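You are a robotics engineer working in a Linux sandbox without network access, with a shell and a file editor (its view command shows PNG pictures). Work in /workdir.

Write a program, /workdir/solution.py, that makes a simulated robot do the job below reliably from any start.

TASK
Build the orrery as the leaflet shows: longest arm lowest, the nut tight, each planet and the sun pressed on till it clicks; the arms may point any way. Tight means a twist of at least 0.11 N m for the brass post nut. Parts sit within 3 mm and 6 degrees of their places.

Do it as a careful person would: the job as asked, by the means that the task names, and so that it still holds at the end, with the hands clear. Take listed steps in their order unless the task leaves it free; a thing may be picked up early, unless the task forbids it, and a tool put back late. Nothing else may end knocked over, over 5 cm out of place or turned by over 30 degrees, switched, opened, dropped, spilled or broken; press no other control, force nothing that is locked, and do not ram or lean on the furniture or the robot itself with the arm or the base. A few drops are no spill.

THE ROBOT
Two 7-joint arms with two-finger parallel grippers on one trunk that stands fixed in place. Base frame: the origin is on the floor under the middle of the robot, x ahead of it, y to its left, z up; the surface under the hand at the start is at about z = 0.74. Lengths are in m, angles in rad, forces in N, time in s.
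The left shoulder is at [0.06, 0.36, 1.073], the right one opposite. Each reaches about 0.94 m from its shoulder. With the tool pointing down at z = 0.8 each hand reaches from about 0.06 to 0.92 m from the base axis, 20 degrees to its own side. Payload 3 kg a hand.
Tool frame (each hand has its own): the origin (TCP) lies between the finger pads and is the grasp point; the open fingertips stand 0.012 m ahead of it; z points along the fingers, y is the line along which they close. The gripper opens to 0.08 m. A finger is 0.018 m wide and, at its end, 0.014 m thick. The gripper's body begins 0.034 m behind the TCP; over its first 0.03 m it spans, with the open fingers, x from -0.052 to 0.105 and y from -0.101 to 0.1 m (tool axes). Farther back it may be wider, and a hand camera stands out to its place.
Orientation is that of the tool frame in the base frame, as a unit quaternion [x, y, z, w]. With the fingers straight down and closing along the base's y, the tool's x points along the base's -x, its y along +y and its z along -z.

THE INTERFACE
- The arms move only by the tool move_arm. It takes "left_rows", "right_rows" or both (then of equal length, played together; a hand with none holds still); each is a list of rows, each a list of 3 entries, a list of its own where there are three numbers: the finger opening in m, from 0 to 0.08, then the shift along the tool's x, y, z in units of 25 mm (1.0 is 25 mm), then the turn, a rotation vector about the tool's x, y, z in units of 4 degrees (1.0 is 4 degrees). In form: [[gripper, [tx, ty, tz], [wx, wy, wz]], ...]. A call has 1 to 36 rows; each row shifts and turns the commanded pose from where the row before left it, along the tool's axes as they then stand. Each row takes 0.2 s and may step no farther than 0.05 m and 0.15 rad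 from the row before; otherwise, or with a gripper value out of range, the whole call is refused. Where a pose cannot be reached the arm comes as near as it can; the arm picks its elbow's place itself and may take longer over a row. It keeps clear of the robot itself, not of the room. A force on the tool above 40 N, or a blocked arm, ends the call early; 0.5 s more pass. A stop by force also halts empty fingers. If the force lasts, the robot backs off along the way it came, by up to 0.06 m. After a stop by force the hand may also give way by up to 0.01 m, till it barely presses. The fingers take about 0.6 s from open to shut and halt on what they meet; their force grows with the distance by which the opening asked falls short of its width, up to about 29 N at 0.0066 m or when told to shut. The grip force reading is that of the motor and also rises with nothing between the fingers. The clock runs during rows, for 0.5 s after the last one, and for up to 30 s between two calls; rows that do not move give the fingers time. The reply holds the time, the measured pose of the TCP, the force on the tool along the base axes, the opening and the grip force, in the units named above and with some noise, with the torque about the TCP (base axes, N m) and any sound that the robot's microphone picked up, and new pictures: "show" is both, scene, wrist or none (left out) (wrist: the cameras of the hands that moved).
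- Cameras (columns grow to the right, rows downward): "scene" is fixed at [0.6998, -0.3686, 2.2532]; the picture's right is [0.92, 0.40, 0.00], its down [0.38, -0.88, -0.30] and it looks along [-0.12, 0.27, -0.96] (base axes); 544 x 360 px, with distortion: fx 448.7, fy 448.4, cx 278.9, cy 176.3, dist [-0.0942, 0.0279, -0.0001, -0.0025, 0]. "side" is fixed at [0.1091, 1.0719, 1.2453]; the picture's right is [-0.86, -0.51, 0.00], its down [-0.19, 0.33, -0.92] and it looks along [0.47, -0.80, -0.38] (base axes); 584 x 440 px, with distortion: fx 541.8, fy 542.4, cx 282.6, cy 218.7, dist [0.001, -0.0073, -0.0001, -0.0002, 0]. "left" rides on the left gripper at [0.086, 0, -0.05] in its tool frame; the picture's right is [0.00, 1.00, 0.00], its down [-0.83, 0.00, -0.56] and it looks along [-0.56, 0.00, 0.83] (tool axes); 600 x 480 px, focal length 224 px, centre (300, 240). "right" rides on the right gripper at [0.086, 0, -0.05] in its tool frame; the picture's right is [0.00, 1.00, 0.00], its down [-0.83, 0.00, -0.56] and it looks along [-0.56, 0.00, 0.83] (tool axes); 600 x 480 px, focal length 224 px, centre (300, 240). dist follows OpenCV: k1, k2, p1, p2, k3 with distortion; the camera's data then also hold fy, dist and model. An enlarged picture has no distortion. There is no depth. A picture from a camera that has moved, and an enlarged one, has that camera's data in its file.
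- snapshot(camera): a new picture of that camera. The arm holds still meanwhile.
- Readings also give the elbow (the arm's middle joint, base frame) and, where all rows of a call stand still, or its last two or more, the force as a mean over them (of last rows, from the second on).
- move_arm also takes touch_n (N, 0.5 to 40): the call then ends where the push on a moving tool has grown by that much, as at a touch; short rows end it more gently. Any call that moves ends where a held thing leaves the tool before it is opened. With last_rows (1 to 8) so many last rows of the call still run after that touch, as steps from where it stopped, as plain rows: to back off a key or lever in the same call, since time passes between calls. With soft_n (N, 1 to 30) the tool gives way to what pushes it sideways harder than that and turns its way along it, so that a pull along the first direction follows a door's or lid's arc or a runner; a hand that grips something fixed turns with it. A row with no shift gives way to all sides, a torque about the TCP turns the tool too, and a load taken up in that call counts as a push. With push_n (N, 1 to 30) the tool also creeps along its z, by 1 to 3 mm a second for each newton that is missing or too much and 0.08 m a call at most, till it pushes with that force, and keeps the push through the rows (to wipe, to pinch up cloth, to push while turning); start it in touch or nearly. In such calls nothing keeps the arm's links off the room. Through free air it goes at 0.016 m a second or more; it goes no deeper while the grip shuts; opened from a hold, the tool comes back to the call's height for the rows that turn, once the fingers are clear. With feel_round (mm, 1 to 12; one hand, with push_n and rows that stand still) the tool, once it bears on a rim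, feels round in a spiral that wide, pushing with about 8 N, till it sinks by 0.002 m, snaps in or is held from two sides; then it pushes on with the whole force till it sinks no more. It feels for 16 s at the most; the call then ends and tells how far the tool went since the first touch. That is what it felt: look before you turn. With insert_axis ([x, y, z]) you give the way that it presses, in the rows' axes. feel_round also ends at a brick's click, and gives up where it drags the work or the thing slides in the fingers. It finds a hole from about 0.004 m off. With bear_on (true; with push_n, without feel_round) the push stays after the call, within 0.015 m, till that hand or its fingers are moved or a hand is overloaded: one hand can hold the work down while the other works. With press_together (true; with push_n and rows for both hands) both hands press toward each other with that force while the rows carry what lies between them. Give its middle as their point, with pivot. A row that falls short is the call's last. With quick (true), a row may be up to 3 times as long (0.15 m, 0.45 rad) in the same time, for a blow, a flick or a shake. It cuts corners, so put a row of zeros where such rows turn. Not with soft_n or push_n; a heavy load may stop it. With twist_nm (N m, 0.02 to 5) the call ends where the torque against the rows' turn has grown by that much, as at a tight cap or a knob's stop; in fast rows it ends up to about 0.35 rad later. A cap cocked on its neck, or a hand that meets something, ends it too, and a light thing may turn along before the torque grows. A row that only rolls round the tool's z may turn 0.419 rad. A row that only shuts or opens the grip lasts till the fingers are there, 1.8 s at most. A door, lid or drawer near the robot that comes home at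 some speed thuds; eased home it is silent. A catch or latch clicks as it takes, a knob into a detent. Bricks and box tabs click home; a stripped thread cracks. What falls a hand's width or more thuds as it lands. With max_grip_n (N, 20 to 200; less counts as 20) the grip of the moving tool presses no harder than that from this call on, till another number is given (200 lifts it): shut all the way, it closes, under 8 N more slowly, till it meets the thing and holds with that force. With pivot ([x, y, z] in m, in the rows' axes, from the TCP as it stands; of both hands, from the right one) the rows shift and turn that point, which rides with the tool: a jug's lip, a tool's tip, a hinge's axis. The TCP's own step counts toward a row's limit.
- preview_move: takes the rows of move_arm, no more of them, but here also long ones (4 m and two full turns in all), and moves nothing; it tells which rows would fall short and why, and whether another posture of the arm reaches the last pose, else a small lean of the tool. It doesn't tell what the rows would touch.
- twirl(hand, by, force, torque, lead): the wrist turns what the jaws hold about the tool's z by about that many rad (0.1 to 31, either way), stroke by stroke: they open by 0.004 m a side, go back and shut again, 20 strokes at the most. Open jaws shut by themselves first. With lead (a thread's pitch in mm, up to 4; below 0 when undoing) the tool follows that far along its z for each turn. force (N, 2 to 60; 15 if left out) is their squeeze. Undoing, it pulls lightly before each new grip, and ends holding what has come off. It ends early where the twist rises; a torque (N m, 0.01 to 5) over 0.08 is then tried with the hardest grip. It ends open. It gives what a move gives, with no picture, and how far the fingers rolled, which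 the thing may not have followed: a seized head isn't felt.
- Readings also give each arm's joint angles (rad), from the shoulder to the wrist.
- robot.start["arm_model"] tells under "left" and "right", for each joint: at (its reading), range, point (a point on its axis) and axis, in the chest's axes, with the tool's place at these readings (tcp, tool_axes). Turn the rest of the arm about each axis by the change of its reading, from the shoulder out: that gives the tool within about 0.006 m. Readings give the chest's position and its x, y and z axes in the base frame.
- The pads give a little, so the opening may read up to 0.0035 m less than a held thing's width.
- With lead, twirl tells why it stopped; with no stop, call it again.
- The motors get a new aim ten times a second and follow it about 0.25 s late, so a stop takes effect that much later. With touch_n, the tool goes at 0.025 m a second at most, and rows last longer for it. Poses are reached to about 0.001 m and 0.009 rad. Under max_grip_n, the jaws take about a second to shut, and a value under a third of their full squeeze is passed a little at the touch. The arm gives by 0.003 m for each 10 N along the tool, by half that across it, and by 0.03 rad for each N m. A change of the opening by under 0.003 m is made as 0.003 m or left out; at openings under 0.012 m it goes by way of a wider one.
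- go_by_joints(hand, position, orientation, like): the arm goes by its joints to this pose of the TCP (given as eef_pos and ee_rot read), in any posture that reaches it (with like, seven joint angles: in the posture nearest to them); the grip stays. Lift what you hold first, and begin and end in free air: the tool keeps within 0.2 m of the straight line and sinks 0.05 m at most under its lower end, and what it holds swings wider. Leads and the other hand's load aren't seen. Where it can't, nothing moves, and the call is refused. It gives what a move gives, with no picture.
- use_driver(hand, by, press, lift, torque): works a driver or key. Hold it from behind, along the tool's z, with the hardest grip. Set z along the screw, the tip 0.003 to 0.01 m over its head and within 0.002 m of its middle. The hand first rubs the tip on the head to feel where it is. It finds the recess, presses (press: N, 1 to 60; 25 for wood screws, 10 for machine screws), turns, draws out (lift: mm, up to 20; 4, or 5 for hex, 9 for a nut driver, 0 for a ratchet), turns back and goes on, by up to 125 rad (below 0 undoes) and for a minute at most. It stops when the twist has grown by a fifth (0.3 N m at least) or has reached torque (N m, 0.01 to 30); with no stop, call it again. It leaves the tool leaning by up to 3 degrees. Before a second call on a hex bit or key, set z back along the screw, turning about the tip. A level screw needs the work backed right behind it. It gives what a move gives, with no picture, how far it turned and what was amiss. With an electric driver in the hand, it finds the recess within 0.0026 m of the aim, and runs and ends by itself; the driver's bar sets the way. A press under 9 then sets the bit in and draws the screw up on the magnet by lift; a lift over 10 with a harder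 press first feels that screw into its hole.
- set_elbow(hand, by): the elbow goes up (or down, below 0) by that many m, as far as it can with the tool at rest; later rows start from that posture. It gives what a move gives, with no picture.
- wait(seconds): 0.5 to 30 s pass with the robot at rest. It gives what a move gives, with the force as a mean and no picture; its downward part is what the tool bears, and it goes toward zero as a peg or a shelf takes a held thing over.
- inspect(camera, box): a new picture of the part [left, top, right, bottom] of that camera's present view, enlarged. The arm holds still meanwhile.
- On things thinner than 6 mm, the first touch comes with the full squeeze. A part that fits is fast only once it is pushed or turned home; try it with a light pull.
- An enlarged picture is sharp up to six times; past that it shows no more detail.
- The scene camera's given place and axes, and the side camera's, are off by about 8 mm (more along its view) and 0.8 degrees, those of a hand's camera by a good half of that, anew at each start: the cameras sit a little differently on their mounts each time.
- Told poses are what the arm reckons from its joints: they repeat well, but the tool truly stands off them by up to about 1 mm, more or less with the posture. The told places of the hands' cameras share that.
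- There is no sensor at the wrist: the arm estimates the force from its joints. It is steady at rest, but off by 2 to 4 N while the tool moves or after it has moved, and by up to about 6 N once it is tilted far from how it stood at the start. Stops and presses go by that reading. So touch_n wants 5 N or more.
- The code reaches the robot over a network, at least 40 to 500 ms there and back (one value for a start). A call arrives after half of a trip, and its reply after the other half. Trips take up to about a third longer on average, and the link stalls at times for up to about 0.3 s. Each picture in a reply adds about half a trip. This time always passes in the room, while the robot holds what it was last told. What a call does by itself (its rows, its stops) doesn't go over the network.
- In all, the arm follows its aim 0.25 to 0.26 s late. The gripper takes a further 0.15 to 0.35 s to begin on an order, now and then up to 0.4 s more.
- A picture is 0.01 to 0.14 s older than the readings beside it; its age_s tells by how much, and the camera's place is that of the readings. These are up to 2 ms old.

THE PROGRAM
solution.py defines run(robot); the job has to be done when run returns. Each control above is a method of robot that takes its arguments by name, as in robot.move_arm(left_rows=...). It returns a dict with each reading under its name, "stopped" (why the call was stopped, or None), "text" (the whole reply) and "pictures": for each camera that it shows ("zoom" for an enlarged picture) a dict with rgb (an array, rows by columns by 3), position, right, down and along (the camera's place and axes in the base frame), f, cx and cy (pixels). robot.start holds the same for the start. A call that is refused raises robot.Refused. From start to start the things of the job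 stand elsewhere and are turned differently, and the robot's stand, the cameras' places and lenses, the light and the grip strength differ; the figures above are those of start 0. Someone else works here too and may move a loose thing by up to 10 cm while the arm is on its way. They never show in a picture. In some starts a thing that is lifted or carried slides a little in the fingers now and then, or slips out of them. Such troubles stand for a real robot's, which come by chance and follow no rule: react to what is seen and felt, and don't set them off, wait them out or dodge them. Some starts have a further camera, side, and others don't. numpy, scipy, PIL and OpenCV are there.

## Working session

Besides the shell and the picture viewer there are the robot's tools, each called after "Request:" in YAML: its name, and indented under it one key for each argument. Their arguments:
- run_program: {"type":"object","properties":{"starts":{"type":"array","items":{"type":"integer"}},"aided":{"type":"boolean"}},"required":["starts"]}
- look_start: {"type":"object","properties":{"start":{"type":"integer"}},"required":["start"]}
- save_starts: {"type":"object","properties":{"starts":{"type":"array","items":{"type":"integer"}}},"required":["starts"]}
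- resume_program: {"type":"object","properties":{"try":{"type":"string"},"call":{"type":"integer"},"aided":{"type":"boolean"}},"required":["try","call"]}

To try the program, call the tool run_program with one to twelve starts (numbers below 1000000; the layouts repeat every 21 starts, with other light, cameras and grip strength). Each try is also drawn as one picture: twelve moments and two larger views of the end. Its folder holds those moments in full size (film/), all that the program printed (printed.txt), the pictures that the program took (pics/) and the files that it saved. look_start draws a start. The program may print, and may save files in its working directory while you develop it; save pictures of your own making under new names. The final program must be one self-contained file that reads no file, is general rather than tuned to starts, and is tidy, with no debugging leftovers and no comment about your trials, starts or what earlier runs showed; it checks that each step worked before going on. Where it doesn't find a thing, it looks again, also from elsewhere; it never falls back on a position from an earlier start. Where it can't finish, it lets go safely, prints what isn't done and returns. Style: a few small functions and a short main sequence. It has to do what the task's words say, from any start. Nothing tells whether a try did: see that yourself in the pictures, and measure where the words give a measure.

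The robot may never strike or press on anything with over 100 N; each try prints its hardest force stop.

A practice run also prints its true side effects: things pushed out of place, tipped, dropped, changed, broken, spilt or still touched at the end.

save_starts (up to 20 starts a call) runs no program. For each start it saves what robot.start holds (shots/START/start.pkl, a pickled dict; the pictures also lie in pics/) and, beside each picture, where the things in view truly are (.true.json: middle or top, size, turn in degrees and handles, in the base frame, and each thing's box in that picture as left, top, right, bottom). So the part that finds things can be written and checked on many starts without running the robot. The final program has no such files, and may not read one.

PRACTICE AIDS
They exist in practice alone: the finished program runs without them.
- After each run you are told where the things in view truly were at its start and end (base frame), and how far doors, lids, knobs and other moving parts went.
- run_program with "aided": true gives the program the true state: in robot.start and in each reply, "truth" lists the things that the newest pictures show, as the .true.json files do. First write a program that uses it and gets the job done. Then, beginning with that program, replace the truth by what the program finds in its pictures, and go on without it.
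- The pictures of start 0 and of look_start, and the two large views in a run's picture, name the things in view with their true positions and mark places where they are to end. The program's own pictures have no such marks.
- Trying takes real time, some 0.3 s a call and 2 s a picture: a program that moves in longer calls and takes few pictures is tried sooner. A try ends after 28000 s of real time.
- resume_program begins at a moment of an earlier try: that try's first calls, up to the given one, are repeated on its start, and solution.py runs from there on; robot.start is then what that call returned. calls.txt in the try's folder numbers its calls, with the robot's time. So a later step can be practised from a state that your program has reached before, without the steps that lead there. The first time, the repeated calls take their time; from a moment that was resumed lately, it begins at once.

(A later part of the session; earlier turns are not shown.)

```bash
cd /workdir && ls && wc -l src/*.py && cat tools/build.sh && cat tools/mk.py
```

```text
__pycache__
exp
old_exp
old_src
pics
runs
shots
solution.py
src
start0
tools
view
   162 src/10_geometry.py
   211 src/15_things.py
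   132 src/20_view.py
   308 src/30_hand.py
    63 src/40_calib.py
   266 src/45_finding.py
   289 src/50_world.py
   287 src/60_planning.py
   380 src/70_steps.py
    82 src/90_main.py
  2180 total
#!/bin/bash
# build.sh [experiment]  -> solution.py
cd /workdir
if [ -z "$1" ]; then cat src/*.py > solution.py; else cat src/*.py tools/dev.py exp/$1.py > solution.py; fi
cat src/*.py > tools/core.py
python3 -m py_compile solution.py
"""mk.py [RUN_START CALL] [python lines...]: builds solution.py with exp/full.py, resuming from a saved state."""
import sys,os,pickle,glob,numpy as np
a=sys.argv[1:]; cfg=''
def plain(x):
    if isinstance(x,dict): return {k:plain(v) for k,v in x.items()}
    if isinstance(x,(list,tuple)): return [plain(v) for v in x]
    return x.tolist() if isinstance(x,(np.ndarray,np.generic)) else x
if a and a[0][0].isdigit():
    r,_,s=a[0].partition('_'); d=pickle.load(open(glob.glob(f'/workdir/runs/{int(r):03d}_start{s or "*"}')[0]+'/log.pkl','rb'))
    cfg=f"STATE={plain(d['states'][int(a[1])])!r}; BASE={a[1]}\n"; a=a[2:]
open('/workdir/exp/cur.py','w').write(open('/workdir/exp/full.py').read().replace('#CONFIG',cfg+'\n'.join(a)))
os.system('/workdir/tools/build.sh cur')
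```

```bash
cd /workdir && cat src/10_geometry.py src/15_things.py
```

```text
"""Builds the orrery in the leaflet's order: the arms, the nut, the sun, the planets and the ring."""
from contextlib import suppress
from dataclasses import dataclass, field, replace
from functools import cached_property, lru_cache
from itertools import islice, product

import cv2
import numpy as np
from numpy.linalg import inv, norm
from scipy.sparse.csgraph import dijkstra
from scipy.spatial.transform import Rotation

UP = np.array([0.0, 0.0, 1.0])
TOOL_DOWN = np.diag([-1.0, 1.0, -1.0])
CAMERA_AT = np.array([0.086, 0.0, -0.05])
CAMERA_AXES = np.array([[0.0, -0.8269, -0.5623], [1.0, 0.0, 0.0], [0.0, -0.5623, 0.8269]])
YAWS = np.arange(-180, 180, 15)

TABLE_Z, TRAY_Z = 0.740, 0.749
DIAL_HEIGHT, DIAL_RINGS = 0.019, (0.0647, 0.0446)
COLLAR_HEIGHT, SHOULDER_HEIGHT, POST_HEIGHT = 0.040, 0.129, 0.141
HUB_HEIGHT, SOCKET_HEIGHT, PEG_LENGTH, PIN_LENGTH = 0.011, 0.012, 0.011, 0.0075
NUT_HEIGHT, NUT_PIN_HEIGHT, SUN_RADIUS, SUN_FLAT = 0.030, 0.0405, 0.020, 0.0192
LIKELY, SURE = 0.5, 0.58
TORQUE, DROOP = 0.2, 2.6
HOVER, LEAD_IN, SKIM, RETREAT, RELEASE, ROD_OPENING = 0.06, 0.022, 0.01, 0.045, 0.009, 0.015
# how far the tool is to lean from a part's own axis, so that the hand's camera sees it go on
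LEANS = {"arm": 0, "nut": 35, "sun": 20, "planet": 34, "ring": 10}

# the arm's colour, length and height, the ball's colours and radius, and the way the arm is to point
PLANETS = {"neptune": ("blue", 0.223, 0.118, "blue", 0.0105, 180),
           "uranus": ("teal", 0.199, 0.107, "teal", 0.011, -150),
           "saturn": ("yellow", 0.164, 0.094, "yellow", 0.013, 150),
           "jupiter": ("brown", 0.124, 0.080, "brown cream", 0.016, -150),
           "mars": ("red", 0.098, 0.077, "red", 0.0075, 150),
           "earth": ("green", 0.078, 0.064, "sea shoal shore land", 0.0095, -150),
           "venus": ("white", 0.058, 0.053, "white", 0.009, 0),
           "mercury": ("grey", 0.040, 0.044, "grey", 0.007, 150)}
ORDER = [name + " arm" for name in PLANETS] + ["nut", "sun", *list(PLANETS)[4:], *list(PLANETS)[:4], "ring"]

# logarithms of red over green, of blue over green and of the lightness, against the table's; the lightness's spread
COLOURS = {"table": (0, 0, 0, 0.4), "wood": (0.25, -0.35, 0, 0.4), "paper": (0.06, -0.05, 0.35, 0.25),
           "cloth": (-0.35, 0.41, -0.5, 0.5), "navy": (-0.11, 0.35, -0.9, 0.5), "brass": (0.27, -0.93, -0.2, 0.8),
           "blue": (-0.26, 0.77, -0.45, 0.6), "teal": (-0.7, -0.02, -0.1, 0.5), "yellow": (0.21, -0.78, 0, 0.5),
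           "brown": (0.41, -0.43, -0.3, 0.35), "red": (0.8, -0.2, -0.4, 0.5), "green": (-0.72, -0.52, -0.35, 0.5),
           "white": (0.08, -0.11, 0.25, 0.3), "grey": (0.045, 0.005, -0.22, 0.25), "cream": (0.12, -0.25, 0.25, 0.3),
           "orange": (0.62, -1.18, -0.3, 0.6), "sea": (-0.52, 0.32, -0.5, 0.4), "shoal": (-0.66, 0.17, -0.5, 0.4),
           "shore": (-0.7, -0.2, -0.5, 0.4), "land": (-0.62, -0.45, -0.5, 0.4),
           "glint": (0.1, -0.53, 0.55, 0.25), "dull": (0.21, -0.6, -0.3, 0.5)}
BRASS = "brass glint dull"


class Failed(Exception):
    """A step did not work."""


class NoWay(Failed):
    """A hand cannot get where it should."""


class Missing(Failed):
    """A part cannot be found."""


class Dropped(Failed):
    """The held part has left the fingers."""


# ---------------------------------------------------------------- geometry

def unit(v):
    return v / np.maximum(norm(v, axis=-1, keepdims=True), 1e-12)


def turn(rotvecs):
    w = np.asarray(rotvecs, float)
    return Rotation.from_rotvec(w.reshape(-1, 3).copy()).as_matrix().reshape(w.shape + (3,))


def rotvec(R):
    return Rotation.from_matrix(R).as_rotvec()


def spin(degrees, axis=UP):
    return turn(np.radians(degrees)[..., None] * np.asarray(axis))


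def swing(a, b):
    """The shortest turn that takes direction a to b."""
    axis = np.cross(a, b)
    return turn(unit(axis + 1e-9) * np.arctan2(norm(axis, axis=-1), (a * b).sum(-1))[..., None])


def angle(a, b):
    return np.degrees(np.arccos(np.clip((unit(a) * unit(b)).sum(-1), -1, 1)))


def heading(v):
    return np.degrees(np.arctan2(v[..., 1], v[..., 0]))


def toward(degrees):
    a = np.radians(degrees)
    return np.stack([np.cos(a), np.sin(a), 0 * a], -1)


def tool(yaw, pitch=0.0):
    """Fingers down, the camera facing yaw; a pitch leans the fingertips that way too."""
    return spin(yaw) @ spin(pitch, [0, -1, 0]) @ TOOL_DOWN


def pose(p, R=np.eye(3)):
    """A pose as a 4 x 4 matrix, or a stack of them."""
    p = np.asarray(p, float)
    T = np.zeros(np.broadcast_shapes(p.shape[:-1], R.shape[:-2]) + (4, 4))
    T[..., :3, :3], T[..., :3, 3], T[..., 3, 3] = R, p, 1
    return T


def place(T):
    return T[..., :3, 3]


def axes(T):
    return T[..., :3, :3]


def axis(T):
    return T[..., :3, 2]


def shifted(T, by):
    return pose(place(T) + by, axes(T))


def carried(T, points):
    """Points given in the frame T, in the frame that T is given in."""
    points = np.asarray(points, float)
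    return points @ np.swapaxes(axes(T), -1, -2) + (place(T)[..., None, :] if points.ndim > 1 else place(T))


def nudged(T, x, about):
    """The pose shifted by x[:3] and turned by x[3:] about a point, all in its own frame."""
    R = turn(x[..., 3:])
    return T @ pose(x[..., :3] + about - R @ about, R)


def grid(*values):
    """All combinations of the values, one column each."""
    return [column.ravel() for column in np.meshgrid(*values, indexing="ij")]


def line(a, b):
    return np.linspace(a, b, int(np.clip(norm(b - a) / 0.0007, 3, 60)))


def circle(centre, normal, radius):
    u = unit(np.cross(normal, [0.3, 0.5, 0.8]))
    a = np.linspace(0, 2 * np.pi, int(np.clip(radius / 0.00017, 20, 80)), endpoint=False)[:, None]
    return centre + radius * (np.cos(a) * u + np.sin(a) * np.cross(normal, u))


# ---------------------------------------------------------------- things

@dataclass(eq=False)
class Solid:
    """A ball, a drum about z or a block, by its middle and its half sizes."""
    kind: str
    centre: np.ndarray
    half: np.ndarray
    colour: str = None
    bore: float = 0.0
    turned: np.ndarray = None

    def spread(self, offsets):
        return self.centre + (offsets if self.turned is None else offsets @ self.turned.T)

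    def gap(self, points):
        """The distance to the surface, below 0 inside."""
        d = points - self.centre
        x, y, z = np.moveaxis(abs(d if self.turned is None else d @ self.turned), -1, 0)
        if self.kind == "ball":
            return np.sqrt(x * x + y * y + z * z) - self.half[0]
        if self.kind == "drum":
            r = np.sqrt(x * x + y * y)
            out = [np.maximum(r - self.half[0], self.bore - r if self.bore else -1), z - self.half[2]]
        else:
            out = [x - self.half[0], y - self.half[1], z - self.half[2]]
        return np.sqrt(sum(np.maximum(o, 0) ** 2 for o in out)) + np.minimum(np.maximum.reduce(out), 0)

    def beads(self):
        """Small balls that line the surface from inside, as rows of x, y, z and radius."""
        if self.kind == "ball":
            return np.append(self.centre, self.half[0])[None]
        r = min(self.half.min(), max(0.002, 0.36 * self.half.min()))
        room = self.half - r
        cells = np.column_stack(grid(*[np.linspace(-1, 1, int(np.ceil(h / r)) + 1) for h in room]))
        cells = cells[abs(cells).max(1) == 1]
        if self.kind == "drum":
            cells[:, :2] = unit(cells[:, :2]) * abs(cells[:, :2]).max(1, keepdims=True)
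        return np.column_stack([self.spread(cells * room), np.full(len(cells), r)])

    def probes(self):
        """Where its colour is to show and where not, each as points and a blur; and how much that counts."""
        r = np.sort(self.half)[1]
        if r > 0.03:
            rim = toward(np.arange(0, 360, 12))
            rim /= abs(rim).max(1, keepdims=True) if self.kind == "block" else 1
            return [(self.spread(rim * (self.half + out) + self.half * UP), 0.004) for out in (-0.008, 0.008)], 1
        core, longest = np.zeros((1, 3)), np.eye(3)[self.half.argmax()]
        if self.bore > r / 2:
            core, r = toward(np.arange(0, 360, 30)) * (r + self.bore) / 2, (r - self.bore) / 2
        elif self.half.max() > 2 * r:
            core = np.linspace(-longest, longest, 10) * (self.half.max() - r)
        return [(self.spread(core), 0.5 * r), (self.spread(core), 1.5 * r)], min(r, 0.006) ** 2

    def edges(self, eye):
        """The curves that may show as edges from the eye."""
        d, r, h = eye - self.centre, self.half[0], self.half[2] * UP
        if self.kind == "block":
            return [self.spread(line(*self.half * np.roll([[-0.97, y, z], [0.97, y, z]], k, 1)))
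                    for y, z, k in product((-1, 1), (-1, 1), range(3))]
        if self.kind == "ball":
            k = r * r / (d @ d)
            return [circle(self.centre + k * d, unit(d), r * np.sqrt(1 - k))]
        rims = [circle(self.centre + end, UP, radius) for end in (h, -h) for radius in (r, self.bore) if radius]
        side = np.degrees(np.arccos(min(1, r / norm(d[:2]))))
        return rims + [self.centre + r * toward(heading(d) + a) + line(-0.9 * h, 0.9 * h) for a in (side, -side)]


def ball(centre, radius, colour=None):
    return Solid("ball", np.array(centre, float), np.full(3, radius), colour)


def drum(bottom, top, radius, colour=None, bore=0.0, x=0.0):
    return Solid("drum", np.array([x, 0, (bottom + top) / 2]), np.array([radius, radius, (top - bottom) / 2]),
                 colour, bore)


def block(low, high, colour=None):
    return Solid("block", np.add(low, high) / 2, abs(np.subtract(high, low)) / 2, colour)


@dataclass(eq=False)
class Thing:
    """Solids in a frame of their own, z up when built; pose is None while its place is not known."""
    name: str
    kind: str
    solids: list
    pose: np.ndarray = None
    clicked: bool = False
    fitted: bool = False
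    shunned: list = field(default_factory=list)

    @cached_property
    def beads(self):
        return np.concatenate([solid.beads() for solid in self.solids])

    @cached_property
    def bounds(self):
        reach = np.array([s.half if s.turned is None else abs(s.turned) @ s.half for s in self.solids])
        centres = np.array([s.centre for s in self.solids])
        return block((centres - reach).min(0), (centres + reach).max(0))

    def gap(self, points):
        local = carried(inv(self.pose), points)
        return np.minimum.reduce([solid.gap(local) for solid in self.solids])

    def allows(self, points):
        """Whether the points lie away from where it was looked for in vain."""
        return np.all([norm(points - wrong, axis=-1) > 0.015 for wrong in [np.zeros(3), *self.shunned]], 0)

    def at(self, T):
        return Thing(self.name, self.kind, self.solids, T)


def clearances(beads, things, most=0.03):
    """How far each row of beads stays from each thing, up to most."""
    gaps = np.full((len(things), len(beads)), most)
    low, high = (beads[..., :3] - beads[..., 3:]).min(1), (beads[..., :3] + beads[..., 3:]).max(1)
    for thing, gap in zip(things, gaps):
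        middle, half = carried(thing.pose, thing.bounds.centre), abs(axes(thing.pose)) @ thing.bounds.half + most
        rows = np.flatnonzero(((low < middle + half) & (high > middle - half)).all(1))
        row, column = np.nonzero((abs(beads[rows, :, :3] - middle) < half + beads[rows, :, 3:]).all(2))
        near = beads[rows[row], column]
        np.minimum.at(gap, rows[row], thing.gap(near[:, :3]) - near[:, 3])
    return gaps


def clearance(beads, things, most=0.03):
    return clearances(beads, things, most).min(0, initial=most)


def in_sight(eyes, points, things, skip=0.0007):
    """Whether nothing lies on the line between each eye and its point."""
    way = eyes - points
    steps = np.minimum(skip + np.linspace(0, 1, 60) ** 1.7 * 0.25, norm(way, axis=1, keepdims=True) - 0.03)
    line = points[..., None, :] + unit(way)[:, None] * steps[..., None]
    return clearance(np.concatenate([line, np.zeros_like(line[..., :1])], 2), things, 0.001) > -0.0002


def beads_at(poses, beads):
    points = carried(poses, beads[:, :3])
    return np.concatenate([points, np.broadcast_to(beads[:, 3:], points.shape[:-1] + (1,))], -1)


def gaps_at(poses, beads, things, most=0.03):
    """How far the beads stay from the things in each of the poses, up to most."""
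    batches = np.array_split(poses, len(poses) * len(beads) // 100000 + 1)
    return np.concatenate([clearance(beads_at(batch, beads), things, most) for batch in batches])


def make_parts():
    """The kit's parts by name."""
    parts = [Thing("stand", "stand", [drum(0, DIAL_HEIGHT, 0.075, "navy"), drum(DIAL_HEIGHT, COLLAR_HEIGHT, 0.017),
                                      drum(COLLAR_HEIGHT, SHOULDER_HEIGHT, 0.005),
                                      drum(SHOULDER_HEIGHT, POST_HEIGHT - 0.001, 0.0039),
                                      drum(POST_HEIGHT - 0.001, POST_HEIGHT, 0.003)])]
    for name, (colour, length, height, tints, radius, _) in PLANETS.items():
        parts.append(Thing(name + " arm", "arm", [
            drum(0, HUB_HEIGHT, 0.013, BRASS, 0.0051), block([0.013, -0.005, 0], [length + 0.005, 0.005, 0.004], colour),
            drum(0.004, height - SOCKET_HEIGHT, 0.003, x=length),
            drum(height - SOCKET_HEIGHT, height, 0.0055, BRASS, 0.0021, x=length)]))
        collar = PIN_LENGTH - PEG_LENGTH - radius
        tip, flange = collar - PIN_LENGTH, [drum(-0.0043, -0.001, 0.016)] * (name == "saturn")
        parts.append(Thing(name, "planet", [ball([0, 0, 0], radius, tints), *flange, drum(collar, 0.001 - radius, 0.004, BRASS),
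                                            drum(tip + 0.002, collar, 0.002, BRASS), drum(tip, tip + 0.002, 0.0014)]))
    parts += [Thing("nut", "nut", [drum(0, NUT_HEIGHT, 0.0108, BRASS), drum(NUT_HEIGHT, NUT_PIN_HEIGHT - 0.001, 0.003, BRASS)]),
              Thing("sun", "sun", [ball([0, 0, 0], SUN_RADIUS, "orange")]),
              Thing("ring", "ring", [drum(-0.002, 0.002, 0.0225, "cream", 0.01335)])]
    return {part.name: part for part in parts}


def make_room(front, wall):
    """The table, the wall, which leaves room for the shoulder, the shelf, and the robot's own platform and mast."""
    wall = min(wall, -0.528)
    return Thing("room", "room", [block([front, wall, 0.6], [front + 0.8, 1.6, TABLE_Z]),
                                  block([-1, wall - 0.3, 0], [2, wall, 2]),
                                  block([front + 0.44, wall, 1.38], [2, 1.6, 2]),
                                  block([front + 0.58, wall, 1.26], [2, 1.6, 2]),
                                  block([-0.2, -0.48, 0.6], [0.17, 0.48, TABLE_Z]), drum(0.6, 2, 0.03, x=-0.163)], np.eye(4))


def make_props():
    """What else lies on the table: a tray on each side, the leaflet and a cloth."""
    props, top = [], TRAY_Z - TABLE_Z
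    for name, side in (("left tray", 1), ("right tray", -1)):
        posts = [(-0.1245, 0.06, 0.008), (-0.06, 0.085, 0.008), (0, 0.06, 0.008), (0.055, 0.089, 0.008), (-0.13, 0, 0.004),
                 (0.13, 0, 0.004), (0.13, -0.05, 0.004), (-0.13, -0.1, 0.004), (0.122, 0.074, 0.007 - 0.004 * side)]
        props.append(Thing(name, "tray", [block([-0.159, -0.124, 0], [0.159, 0.124, top], "wood")] + [
            block([x - w, side * y - w, top], [x + w, side * y + w, top + 0.013]) for x, y, w in posts]))
    sheet = Solid("block", np.array([0.0705, 0, 0.133]), np.array([0.1505, 0.21, 0.002]), "paper", turned=spin(-62, [0, 1, 0]))
    plate, strut = block([0, -0.21, 0], [0.2, 0.21, 0.004]), block([0.09, -0.135, 0], [0.2, 0.135, 0.17])
    return props + [Thing("leaflet", "leaflet", [plate, sheet, strut]),
                    Thing("cloth", "cloth", [drum(0, 0.06, 0.11, "cloth"), drum(0, 0.035, 0.125), drum(0, 0.085, 0.09)])]


def gripper(opening):
    """The gripper at that opening, in the tool's frame, fingers first."""
    return make_gripper(round(1000 * opening) / 2000)


@lru_cache(maxsize=None)
def make_gripper(w):
    fingers = [block([-x, side * w, back], [x, side * (w + thick), front]) for side in (1, -1) for x, thick, back, front
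               in ((0.009, 0.015, 0.001, 0.0116), (0.0098, 0.018, -0.012, 0.003), (0.0105, 0.0245, -0.036, -0.010))]
    body = [block([-0.0195, -0.102, -0.06], [0.0195, 0.102, -0.034]), block([-0.024, -0.104, -0.106], [0.024, 0.104, -0.048]),
            block([-0.054, -0.018, -0.084], [-0.02, 0.018, -0.0435]), drum(-0.172, -0.104, 0.047),
            block([-0.03, -0.09, -0.142], [0.03, 0.09, -0.112]), block([0.02, -0.014, -0.1], [0.085, 0.014, -0.07]),
            Solid("block", np.array([0.0905, 0, -0.0645]), np.array([0.0145, 0.0145, 0.0145]), turned=spin(42, [0, 1, 0]))]
    return Thing("gripper", "gripper", fingers + body)
```

```bash
cd /workdir && cat src/20_view.py src/30_hand.py
```

```text
# ---------------------------------------------------------------- pictures

class View:
    """A picture of a point with its camera, and the parts of the robot that may hide something in it."""

    def __init__(self, picture, hand, point):
        self.rgb, self.hand, self.point = picture["rgb"], hand, point
        self.blinds = hand.body()[1:] + hand.other.body()
        u, _, vt = np.linalg.svd(np.column_stack([picture[k] for k in ("right", "down", "along")]))
        self.told = pose(picture["position"], u @ vt)
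        self.tool = self.told @ inv(pose(CAMERA_AT, CAMERA_AXES))
        self.f, self.scale = picture["f"], picture["f"] / max((point - place(self.told)) @ axis(self.told), 0.05)
        self.centre = np.array([picture["cx"], picture["cy"]]) - 0.5
        self.remount(hand.mount)

    def remount(self, mount):
        """Corrects the camera's told pose by a shift and a turn in its own axes."""
        camera = self.told @ pose(mount[:3], turn(mount[3:]))
        self.eye, self.axes = place(camera), axes(camera)
        return self

    @cached_property
    def tone(self):
        return np.sqrt(cv2.GaussianBlur(self.rgb.astype(np.float32), (0, 0), 0.7) + 4)

    @cached_property
    def shades(self):
        """For each pixel the three figures of COLOURS."""
        red, green, blue = np.moveaxis(np.log(cv2.GaussianBlur(self.rgb.astype(np.float32), (0, 0), 0.8) + 2), 2, 0)
        a, b, light = red - green - self.hand.cast[0], blue - green - self.hand.cast[1], (red + green + blue) / 3
        ground = np.any([np.hypot(a - COLOURS[k][0], b - COLOURS[k][1]) < 0.045 for k in ("table", "wood")], 0)
        return np.dstack([a, b, light - np.median(light[ground | (ground.mean() < 0.05)])]).astype(np.float32)

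    def likeness(self, colours):
        """How like one of the colours each pixel is, from 0 to 1; a paler or deeper shade still counts."""
        total = 0
        for a, b, light, spread in (COLOURS[name] for name in colours.split()):
            depth, (x, y) = np.hypot(a, b), unit(np.array([a + 1e-6, b]))
            scales = np.array([[0.012 + 0.21 * depth], [0.02 + 0.06 * depth], [spread]])
            matrix = np.array([[x, y, 0, -depth], [-y, x, 0, 0], [0, 0, 1, -light]]) / scales
            total += np.exp(-0.5 * (cv2.transform(self.shades, matrix) ** 2).sum(2))
        return np.minimum(total, 1)

    def uncovered(self, things):
        """1 for the pixels that none of the things takes up; the robot counts only before the picture's point."""
        mask, far = np.ones(self.rgb.shape[:2], np.float32), norm(self.point - self.eye) + 0.01
        for thing in things:
            for solid in thing.solids:
                points = carried(thing.pose, np.concatenate(solid.edges(carried(inv(thing.pose), self.eye))))
                points = points[(points - self.eye) @ self.axes[:, 2] > 0.035]
                if len(points) and (thing not in self.blinds or norm(points - self.eye, axis=1).min() < far):
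                    hull = cv2.convexHull(np.round(self.pixel(points)).astype(np.int32))
                    cv2.fillConvexPoly(mask, hull, 0)
        return cv2.erode(mask, np.ones((5, 5)))

    def pixel(self, points):
        v = (points - self.eye) @ self.axes
        return self.centre + self.f * v[..., :2] / np.maximum(v[..., 2:], 1e-3)

    def ray(self, pixels):
        d = (np.asarray(pixels, float) - self.centre) / self.f
        return unit(np.concatenate([d, np.ones_like(d[..., :1])], -1) @ self.axes.T)

    def on_level(self, pixels, z):
        d = self.ray(pixels)
        return self.eye + d * (z - self.eye[2]) / d[..., 2:]

    def inside(self, pixels, margin=3):
        return ((pixels > margin) & (pixels < np.array(self.rgb.shape[1::-1]) - 1 - margin)).all(-1)


def sample(image, pixels):
    """The image's values at the pixels, 0 outside it."""
    count = pixels.size // 2
    rows = np.resize(pixels.astype(np.float32), (count // 256 + 1, 256, 2))
    values = cv2.remap(image, rows, None, cv2.INTER_LINEAR).reshape((-1,) + image.shape[2:])
    return values[:count].reshape(pixels.shape[:-1] + image.shape[2:])


def soften(image, sigma):
    shrink = max(1, int(sigma / 3))
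    small = cv2.resize(image, None, fx=1 / shrink, fy=1 / shrink, interpolation=cv2.INTER_AREA)
    return cv2.resize(cv2.GaussianBlur(small, (0, 0), sigma / shrink), image.shape[::-1])


def edge_profiles(view, curve, reach, bright_line=False):
    """Looks across a curve: its pixels, its normals, the steps along these and how strong an edge each step shows."""
    pixels = view.pixel(curve)
    along = unit(np.gradient(pixels, axis=0) + 1e-9)
    across = along[:, ::-1] * [1, -1]
    steps = np.arange(-reach - 2, reach + 2.1, 0.5)
    probes = pixels[:, None] + steps[:, None] * across[:, None]
    tones = sum(sample(view.tone, probes + k * along[:, None]) for k in (-1.5, 0, 1.5)) / 3
    if bright_line:
        return pixels, across, steps[4:-4], (2 * tones[:, 4:-4] - tones[:, :-8] - tones[:, 8:])[..., :2].sum(-1)
    return pixels, across, steps[2:-2], norm(tones[:, 4:] - tones[:, :-4], axis=-1)


def nearest_edges(view, curve, reach, bright_line):
    """The edges that lie best beside a curve: their pixels, their normals and their strengths."""
    pixels, across, steps, strength = edge_profiles(view, curve, reach, bright_line)
    before, here, after = strength[:, :-2], strength[:, 1:-1], strength[:, 2:]
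    peaks = here * ((here >= before) & (here > after)) * np.exp(-0.5 * (steps[1:-1] / reach) ** 2)
    best = np.arange(len(pixels)), peaks.argmax(1)
    a, b, c = before[best], here[best], after[best]
    offset = steps[1:-1][best[1]] + 0.25 * np.clip((a - c) / np.minimum(a - 2 * b + c, -1e-6), -1, 1)
    return pixels + offset[:, None] * across, across, np.clip(peaks[best] - 0.2, 0, 1)


def fit_edges(model, guess, spread, reaches, bright_lines=0):
    """Fits model(x), rows of view, curve and weight, to the edges; gives x and the share of matched points."""
    guess, z = np.array(guess, float), np.zeros(len(guess))
    for reach in reaches:
        curves = model(guess + z * spread)
        found = [nearest_edges(view, curve, reach, k < bright_lines) for k, (view, curve, _) in enumerate(curves)]
        edges, normals, strengths = (np.concatenate(column) for column in zip(*found))
        weights = np.concatenate([weight * view.inside(view.pixel(curve), reach + 4) for view, curve, weight in curves])

        def misses(z):
            pixels = np.concatenate([view.pixel(curve) for view, curve, _ in model(guess + z * spread)])
            return ((pixels - edges) * normals).sum(1)

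        miss, step = misses(z), np.zeros(len(z))
        slope = np.column_stack([(misses(z + e * 1e-3) - miss) / 1e-3 for e in np.eye(len(z))])
        for k in range(8):
            left = miss + slope @ step
            w = weights * strengths / (1 + (left / max(0.5, 0.5 * reach * 0.7 ** k)) ** 2)
            step -= np.linalg.solve(slope.T @ (slope * w[:, None]) + np.eye(len(z)), slope.T @ (w * left) + z + step)
        z = z + step
    return guess + z * spread, float(np.average(np.minimum(2 * strengths, 1) * (abs(left) < 1.3), weights=weights + 1e-9))


# ---------------------------------------------------------------- the hands

class Linkage:
    """The joints of one arm; postures come in stacks, one to a row."""

    def __init__(self, start, side):
        model = start["arm_model"][side]
        chest, frame = np.array(start["chest position"]), np.array(start["chest axes"])
        self.zero, self.limits = np.array(model["at"]), np.array(model["range"]).T
        self.points = chest + np.array(model["point"] + [model["tcp"]]) @ frame
        self.axes = unit(np.array(model["axis"]) @ frame)
        self.tool = (np.array(model["tool_axes"]) @ frame).T
        self.sense = -np.sign(self.axes[0, 2])

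    def forward(self, q):
        """The joints' points and axes, and the tool's pose."""
        R, points, pivots = np.eye(3)[None], [np.tile(self.points[0], (len(q), 1))], []
        for k, step in enumerate(turn((q - self.zero).T[..., None] * self.axes[:, None])):
            R = R @ step
            pivots.append(R @ self.axes[k])
            points.append(points[-1] + R @ (self.points[k + 1] - self.points[k]))
        return np.stack(points[:7], 1), np.stack(pivots, 1), pose(points[7], R @ self.tool)

    def solve(self, poses):
        """Postures with the elbow upright for these poses, and how far they stay off the joints' ends."""
        bearing = np.radians(heading(place(poses) - 0.2 * axis(poses) - self.points[0]))
        twist = np.arctan2(-poses[:, 1, 0] - poses[:, 0, 1], poses[:, 1, 1] - poses[:, 0, 0])
        q = np.tile([0, 0, 0, 2.0, 0, 1.1, 0], (len(poses), 1))
        q[:, 0], q[:, 6] = -self.sense * bearing, self.sense * (twist - bearing)
        for _ in range(20):
            points, pivots, now = self.forward(q)
            miss = np.hstack([place(poses) - place(now), 0.2 * rotvec(axes(poses @ inv(now)))])
            slope = np.concatenate([np.cross(pivots, place(now)[:, None] - points), 0.2 * pivots], 2)
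            slope[:, 2] = 0
            step = np.linalg.solve(slope @ slope.transpose(0, 2, 1) + 1e-4 * np.eye(7), slope @ miss[..., None])[..., 0]
            q = q + step / np.maximum(1, abs(step).max(1, keepdims=True) / 0.4)
        middle = self.limits.mean(0)
        q = (q - middle + np.pi) % (2 * np.pi) - np.pi + middle
        room = np.column_stack([q - self.limits[0], self.limits[1] - q, q[:, 3] - 0.6, 2.0 - abs(q[:, 4])]).min(1)
        return q, np.where(norm(miss, axis=1) < 0.001, room, -1)

    def beads(self, q):
        """Balls round the links from the upper arm to the wrist, and the tool's pose."""
        points, pivots, T = self.forward(q)
        shoulder, bend, elbow, wrist = points.transpose(1, 0, 2)[1:5]
        back, side = self.sense * pivots[:, 4], -self.sense * pivots[:, 5]
        balls = [(shoulder + part * (bend - shoulder), 0.09) for part in (0.25, 0.5, 0.75, 1)]
        balls += [(shoulder + aside * pivots[:, 1], 0.095) for aside in (-0.05, 0.05)]
        balls += [(elbow, 0.11), (wrist + 0.38 * back, 0.09), (wrist + 0.29 * back, 0.07),
                  (wrist + 0.21 * back + 0.02 * side, 0.07), (wrist + 0.11 * back + 0.07 * side, 0.055),
                  (wrist + 0.07 * side, 0.07), (wrist, 0.068)]
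        balls += [(place(T) - depth * axis(T), 0.053) for depth in (0.185, 0.22, 0.255)]
        return np.stack([np.column_stack([centre, np.full(len(q), r)]) for centre, r in balls], 1), T


class Hand:
    """One arm with its gripper and its camera."""

    def __init__(self, robot, side, world):
        self.robot, self.side, self.world = robot, side, world
        self.sign = 1 if side == "left" else -1
        self.linkage = Linkage(robot.start, side)
        self.home = pose([0.34, 0.38 * self.sign, 1.12], tool(0))
        self.mount, self.cast = np.zeros(6), np.zeros(2)
        self.other = self.held = self.grasp = None
        self.read(robot.start)
        self.aim, self.opening = self.pose, min(self.width, 0.08)
        self.parked = self.body(self.linkage.solve(self.home[None])[0][0])

    def read(self, reply):
        self.pose = pose(reply[self.side + "_eef_pos"], Rotation.from_quat(reply[self.side + "_ee_rot"]).as_matrix())
        self.width = reply[self.side + "_gripper_width"]
        self.joints = np.array(reply[self.side + "_joint angles"])
        self.force = np.array(reply[self.side + "_contact_force"])
        if self.held:
            self.held.pose = self.pose @ self.grasp

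    def call(self, control, **arguments):
        """Works one of the robot's controls for this hand; tells why it stopped early, if it did."""
        try:
            reply = getattr(self.robot, control)(**arguments)
        except self.robot.Refused as refusal:
            self.aim = self.pose
            raise NoWay(f"the {self.side} arm: {refusal}") from None
        self.world.told += reply["text"]
        for hand in (self, self.other):
            hand.read(reply)
        if reply["stopped"] or norm(place(self.aim) - place(self.pose)) > 0.02:
            self.aim = self.pose
        for hand in (self, self.other):
            if hand.held and (hand.width < 0.002 or hand is self and "left the tool" in (reply["stopped"] or "")):
                part, hand.held, hand.opening = hand.held, None, 0.03
                raise Dropped(f"the {part.name} has left the fingers")
        return reply["stopped"]

    def body(self, q=None, opening=None):
        """The arm and its gripper as things to keep clear of."""
        beads, T = self.linkage.beads((self.joints if q is None else q)[None])
        base = [ball(self.linkage.points[0] - depth * UP, 0.1) for depth in (0, 0.12, 0.24)]
        return [Thing("arm", "robot", [ball(b[:3], b[3]) for b in beads[0]] + base, np.eye(4)),
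                gripper(self.width if opening is None else opening).at(T[0])]

    def obstacles(self):
        return self.world.things(self.held) + self.other.body()

    def check(self, poses, opening, things, load=None):
        """Postures for these poses, and by how much each is clear of the things; -1 where it is out of reach."""
        beads = gripper(opening).beads
        gaps = gaps_at(poses, beads if load is None else np.vstack([beads, load]), things)
        q, free = np.zeros((len(poses), 7)), np.flatnonzero(gaps > 0)
        if len(free):
            q[free], room = self.linkage.solve(poses[free])
            links = clearance(self.linkage.beads(q[free])[0], things)
            gaps[free] = np.where(room > 0.06, np.minimum.reduce([gaps[free], links, room / 20]), -1)
        return q, gaps

    def check_way(self, goals, way, opening, things, least):
        """Like check, but for the whole straight way from each goal back to goal + way; only those over least count.

        Ways that begin near a pose to which the hand has lately found no route are left out."""
        q, gaps = self.check(goals, opening, things)
        for off in (shifted(goals, way) - end for hand, end in self.world.dead_ends if hand is self):
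            gaps[(norm(place(off), axis=1) < 0.025) & (norm(axes(off), axis=(1, 2)) < 0.9)] = -1
        for part in np.linspace(1, 0, int(norm(way, axis=-1).max() / 0.018) + 2)[:-1]:
            left = np.flatnonzero(gaps > least)
            if len(left):
                gaps[left] = np.minimum(gaps[left], self.check(shifted(goals, part * way)[left], opening, things)[1])
        return q, gaps

    def load(self):
        return beads_at(self.grasp, self.held.beads) if self.held else None

    def gaps(self, postures, things):
        """How far the arm with its load stays from each thing in these postures; and the tool's poses."""
        links, poses = self.linkage.beads(postures)
        beads = gripper(self.width).beads
        beads = beads_at(poses, np.vstack([beads, self.load()]) if self.held else beads)
        return np.minimum(clearances(beads, things), clearances(links, things)), poses

    def stops(self, goal, spare):
        """Poses to go by, with their postures and costs: the present one, the goal, some round both and spare ones by chance."""
        steps = [rise * UP for rise in (0.04, 0.09, 0.15, 0.23, 0.32)]
        steps += [0.07 * toward(a) + rise * UP for a in range(0, 360, 60) for rise in (0.01, 0.16)]
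        half = pose((place(self.pose) + place(goal)) / 2 * [0.85, 1, 0] + 1.08 * UP, tool(-20 * self.sign))
        stops, random = [(self.pose, 0), (goal, 0), (half, 0.5), (self.home, 0.5)], self.world.random
        for end, far in ((self.pose, goal), (goal, self.pose)):
            here, there = (heading(place(T) - self.linkage.points[0]) for T in (end, far))
            stops += [(pose(place(end) + rise * UP, spin(here - there) @ axes(far)), 0.3) for rise in (0, 0.04, 0.09)]
            stops += [(shifted(end, step), 0.2 + 8 * norm(step[:2])) for step in steps]
            x = random.normal([0, 0, -0.06, 0, 0, 0], [0.06, 0.06, 0.06, 0.2, 0.2, 0.4], (spare, 6)) * random.random((spare, 1))
            stops += [(shifted(T, 0.15 * random.random() ** 2 * UP), 0.8) for T in nudged(end, x, np.zeros(3))]
        stops, costs = (np.array(column) for column in zip(*stops))
        q, room = self.linkage.solve(stops)
        q[0], room[0] = self.joints, 1
        return stops, q, np.where(room > 0.03, costs, np.inf)

    def leg_costs(self, stops, apart):
        """What it costs to go from each stop to each other; a load is to stay low over the table and off its edge."""
        costs = 0.3 * apart + 3 * norm(place(stops)[:, None] - place(stops), axis=2) + 0.01
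        if not self.held:
            return costs
        inward, _, height = (carried(stops @ self.grasp, self.held.bounds.centre) - self.world.corner).T
        rolling = 2.5 * np.maximum(height, 0) * (1 + (inward < 0.15)) * (self.held.kind != "arm")
        return costs + (rolling[:, None] + rolling) * apart + 2 * (inward < 0.05) + 6 * np.maximum(height - max(height[:2]), 0)

    def route(self, goal, barred, spare, slack):
        """The best way to the goal that keeps clear, by more the farther from both ends; as poses with postures.

        It may stay close for the length of the slack to a thing that is close at an end."""
        things, (stops, q, costs) = self.obstacles(), self.stops(goal, spare)
        at_ends, marks = np.clip(self.gaps(q[:2], things)[0], [-1, -0.004], 0.004)[..., None], CAMERA_AT * [[0], [1]]

        def clear(postures):
            gaps, poses = self.gaps(postures, things)
            gone = norm(carried(poses, marks) - carried(stops[:2], marks)[:, None], axis=-1).max(-1)
            wanted = at_ends + 0.15 * np.maximum(gone - slack * (at_ends < 0.004), 0)
            return (gaps > np.minimum(wanted.min(1), 0.018) - 0.001).all(0)

        apart, passed = abs(q[:, None] - q).max(2), set()
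        costs = np.where(clear(q), costs, np.inf) + self.leg_costs(stops, apart)
        for start, end in barred:
            costs[np.ix_(abs(q - start).max(1) < 0.4, abs(q - end).max(1) < 0.4)] = np.inf
        for _ in range(250):
            before, way = dijkstra(costs, indices=0, return_predecessors=True)[1], [1]
            if before[1] < 0:
                break
            while way[0]:
                way.insert(0, before[way[0]])
            for a, b in zip(way, way[1:]):
                if (a, b) not in passed and not clear(np.linspace(q[a], q[b], int(apart[a, b] / 0.04) + 3)).all():
                    costs[a, b] = np.inf
                    costs[:, b] += 0.03
                    break
                passed.add((a, b))
            else:
                return list(zip(stops[way[1:]], q[way[1:]]))
        return []

    def swing_to(self, goal, q, longest=0.9):
        """Goes by the joints in short legs, for on a long one the tool may swing wide; by rows where that is refused."""
        postures = np.linspace(self.joints, q, int(abs(q - self.joints).max() / longest) + 2)[1:]
        for T, posture in zip([*self.linkage.forward(postures)[2][:-1], goal], postures):
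            try:
                self.aim = T
                stopped = self.call("go_by_joints", hand=self.side, position=place(T).tolist(), like=posture.tolist(),
                                    orientation=Rotation.from_matrix(axes(T)).as_quat().tolist())
            except NoWay:
                stopped = self.swing_to(T, posture, longest / 2) if longest > 0.5 else self.move(T, 0.06)
            if stopped:
                raise Failed(f"the {self.side} arm was stopped: {stopped}")
            if norm(place(self.pose) - place(T)) > 0.005:
                raise NoWay(f"the {self.side} arm falls short")

    def travel(self, goal):
        """Goes through free air to the goal; by another way where the robot does not go along."""
        barred = []
        for spare, slack in ((0, 0), (30, 0), (60, 0), (60, 0.05), (60, 0.1)):
            way = self.route(goal, barred, spare, slack)
            try:
                for stop, q in way:
                    self.swing_to(stop, q)
                if way:
                    return
            except NoWay:
                barred.append((self.joints, q))
        self.world.dead_ends.append((self, goal))
        raise NoWay(f"the {self.side} hand finds no clear way to {np.round(place(goal), 3)}")

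    def travel_to_one(self, poses):
        """Goes to the first of these poses that it can get to."""
        for goal in islice(poses, 6):
            with suppress(NoWay):
                return self.travel(goal)
        raise NoWay(f"the {self.side} hand finds no room")

    def roomy(self, poses, besides=()):
        """Those of the poses in which the hand and its load are well clear of everything, and of these things too."""
        return poses[self.check(poses, self.width, [*self.obstacles(), *besides], self.load())[1] > 0.018]

    def park(self, besides=()):
        """Gets out of the way, also of these things: to its home, or with a part in the fingers to low over its tray."""
        spot = place(self.world.props[self.sign < 0].pose) + [0.03, 0.05 * self.sign, 0] if self.held else place(self.home)
        if not self.held and norm(place(self.pose) - spot) > 0.02:
            self.travel(self.home)
        if self.held and (norm((place(self.pose) - spot)[:2]) > 0.02 or not len(self.roomy(self.pose[None], besides))):
            *offsets, turned, righted = grid([0, -0.1, 0.1], [0, 0.1 * self.sign], np.arange(0.07, 0.36, 0.04),
                                             [0, 45, -45, 90, -90, 180], [0, 0.5, 1])
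            R = spin(turned) @ turn(righted[:, None] * rotvec(swing(axis(self.pose), -UP))) @ axes(self.pose)
            costs = 25 * abs(np.array(offsets)).sum(0) + abs(turned) / 90 + righted + self.world.jitter(len(R))
            self.travel_to_one(self.roomy(pose(spot + np.column_stack(offsets), R)[np.argsort(costs)], besides))

    def play(self, poses, **options):
        """Goes through the poses, in the steps that the robot resolves; tells why it stopped early, if it did."""
        rows = []
        for T in poses:
            step = inv(self.aim) @ T
            shift, twist = np.round(place(step), 4), 2 * np.round(rotvec(axes(step)) / 2, 4)
            rows.append([self.opening, (shift / 0.025).tolist(), (twist / np.radians(4)).tolist()])
            self.aim = self.aim @ pose(shift, turn(twist))
        return self.call("move_arm", **{self.side + "_rows": rows}, **options)

    def move(self, goal, speed=0.1, **options):
        """A short straight move."""
        way, twist = place(goal) - place(self.aim), rotvec(axes(goal @ inv(self.aim)))
        n = min(36, int(max(norm(way) / (0.2 * speed), norm(twist) / 0.06)) + 1)
        parts = np.arange(1, n + 1)[:, None] / n
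        return self.play(pose(place(self.aim) + parts * way, turn(parts * twist) @ axes(self.aim)), **options)

    def grip(self, opening):
        self.opening = float(np.clip(opening, 0, 0.08))
        self.play([self.aim] * 2)

    def let_go(self):
        """Opens a little and draws the fingers back."""
        self.held = None
        self.grip(max(self.width + RELEASE + 0.002, ROD_OPENING))
        self.move(shifted(self.aim, -RETREAT * axis(self.aim)), 0.06)

    def look(self, point, span):
        """A picture, enlarged so that it shows about that span round the point."""
        v = carried(inv(self.pose @ pose(CAMERA_AT, CAMERA_AXES) @ pose(self.mount[:3])), point)
        half = np.array([300, 240]) * np.clip(223.5 * span * norm(v) / v[2] ** 2 / 480, 1 / 6, 1)
        middle = np.clip([300, 240] + 223.5 * v[:2] / v[2], half, [600, 480] - half)
        box = [int(round(b)) for b in (*(middle - half), *(middle + half))]
        return View(self.robot.inspect(camera=self.side, box=box)["pictures"]["zoom"], self, point)

    def viewpoints(self, point, elevation, distance, things, yaw=None, unlike=None):
        """Poses with a clear view of the point, the best first: about as wished, or well apart from the eye unlike."""
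        yaws, elevations, distances, raised = grid(YAWS, np.arange(90, 0, -10), distance * np.array([1, 1.25, 1.6]), [0, 14, 28])
        R = tool(yaws, 55.8 - elevations + raised)
        eyes = point - distances[:, None] * (spin(yaws) @ spin(elevations, [0, 1, 0]))[..., 0]
        poses = pose(eyes - R @ CAMERA_AT, R)
        costs = abs(elevations - elevation) / 15 + 5 * (distances / distance - 1) + abs(raised - 14) / 40
        costs += norm(rotvec(axes(poses @ inv(self.pose))), axis=1) / 2 + norm(place(poses) - place(self.pose), axis=1)
        costs += self.world.jitter(len(costs))
        if yaw is not None:
            costs += angle(toward(yaws), toward(yaw)) / 15
        if unlike is not None:
            costs += np.maximum(abs(angle(eyes - point, unlike - point) - 90) - 25, 0) / 8
        for batch in np.array_split(np.argsort(costs)[:1200], 12):
            batch = batch[self.check(poses[batch], self.width, things, self.load())[1] > 0.018]
            yield from poses[batch[in_sight(eyes[batch], point, [t for t in things if t.kind != "unseen"], 0.028)][:3]]

    def face(self, point, elevation, distance, **wishes):
        """Brings the camera to a clear view of the point."""
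        self.travel_to_one(self.viewpoints(point, elevation, distance, self.obstacles(), **wishes))
```

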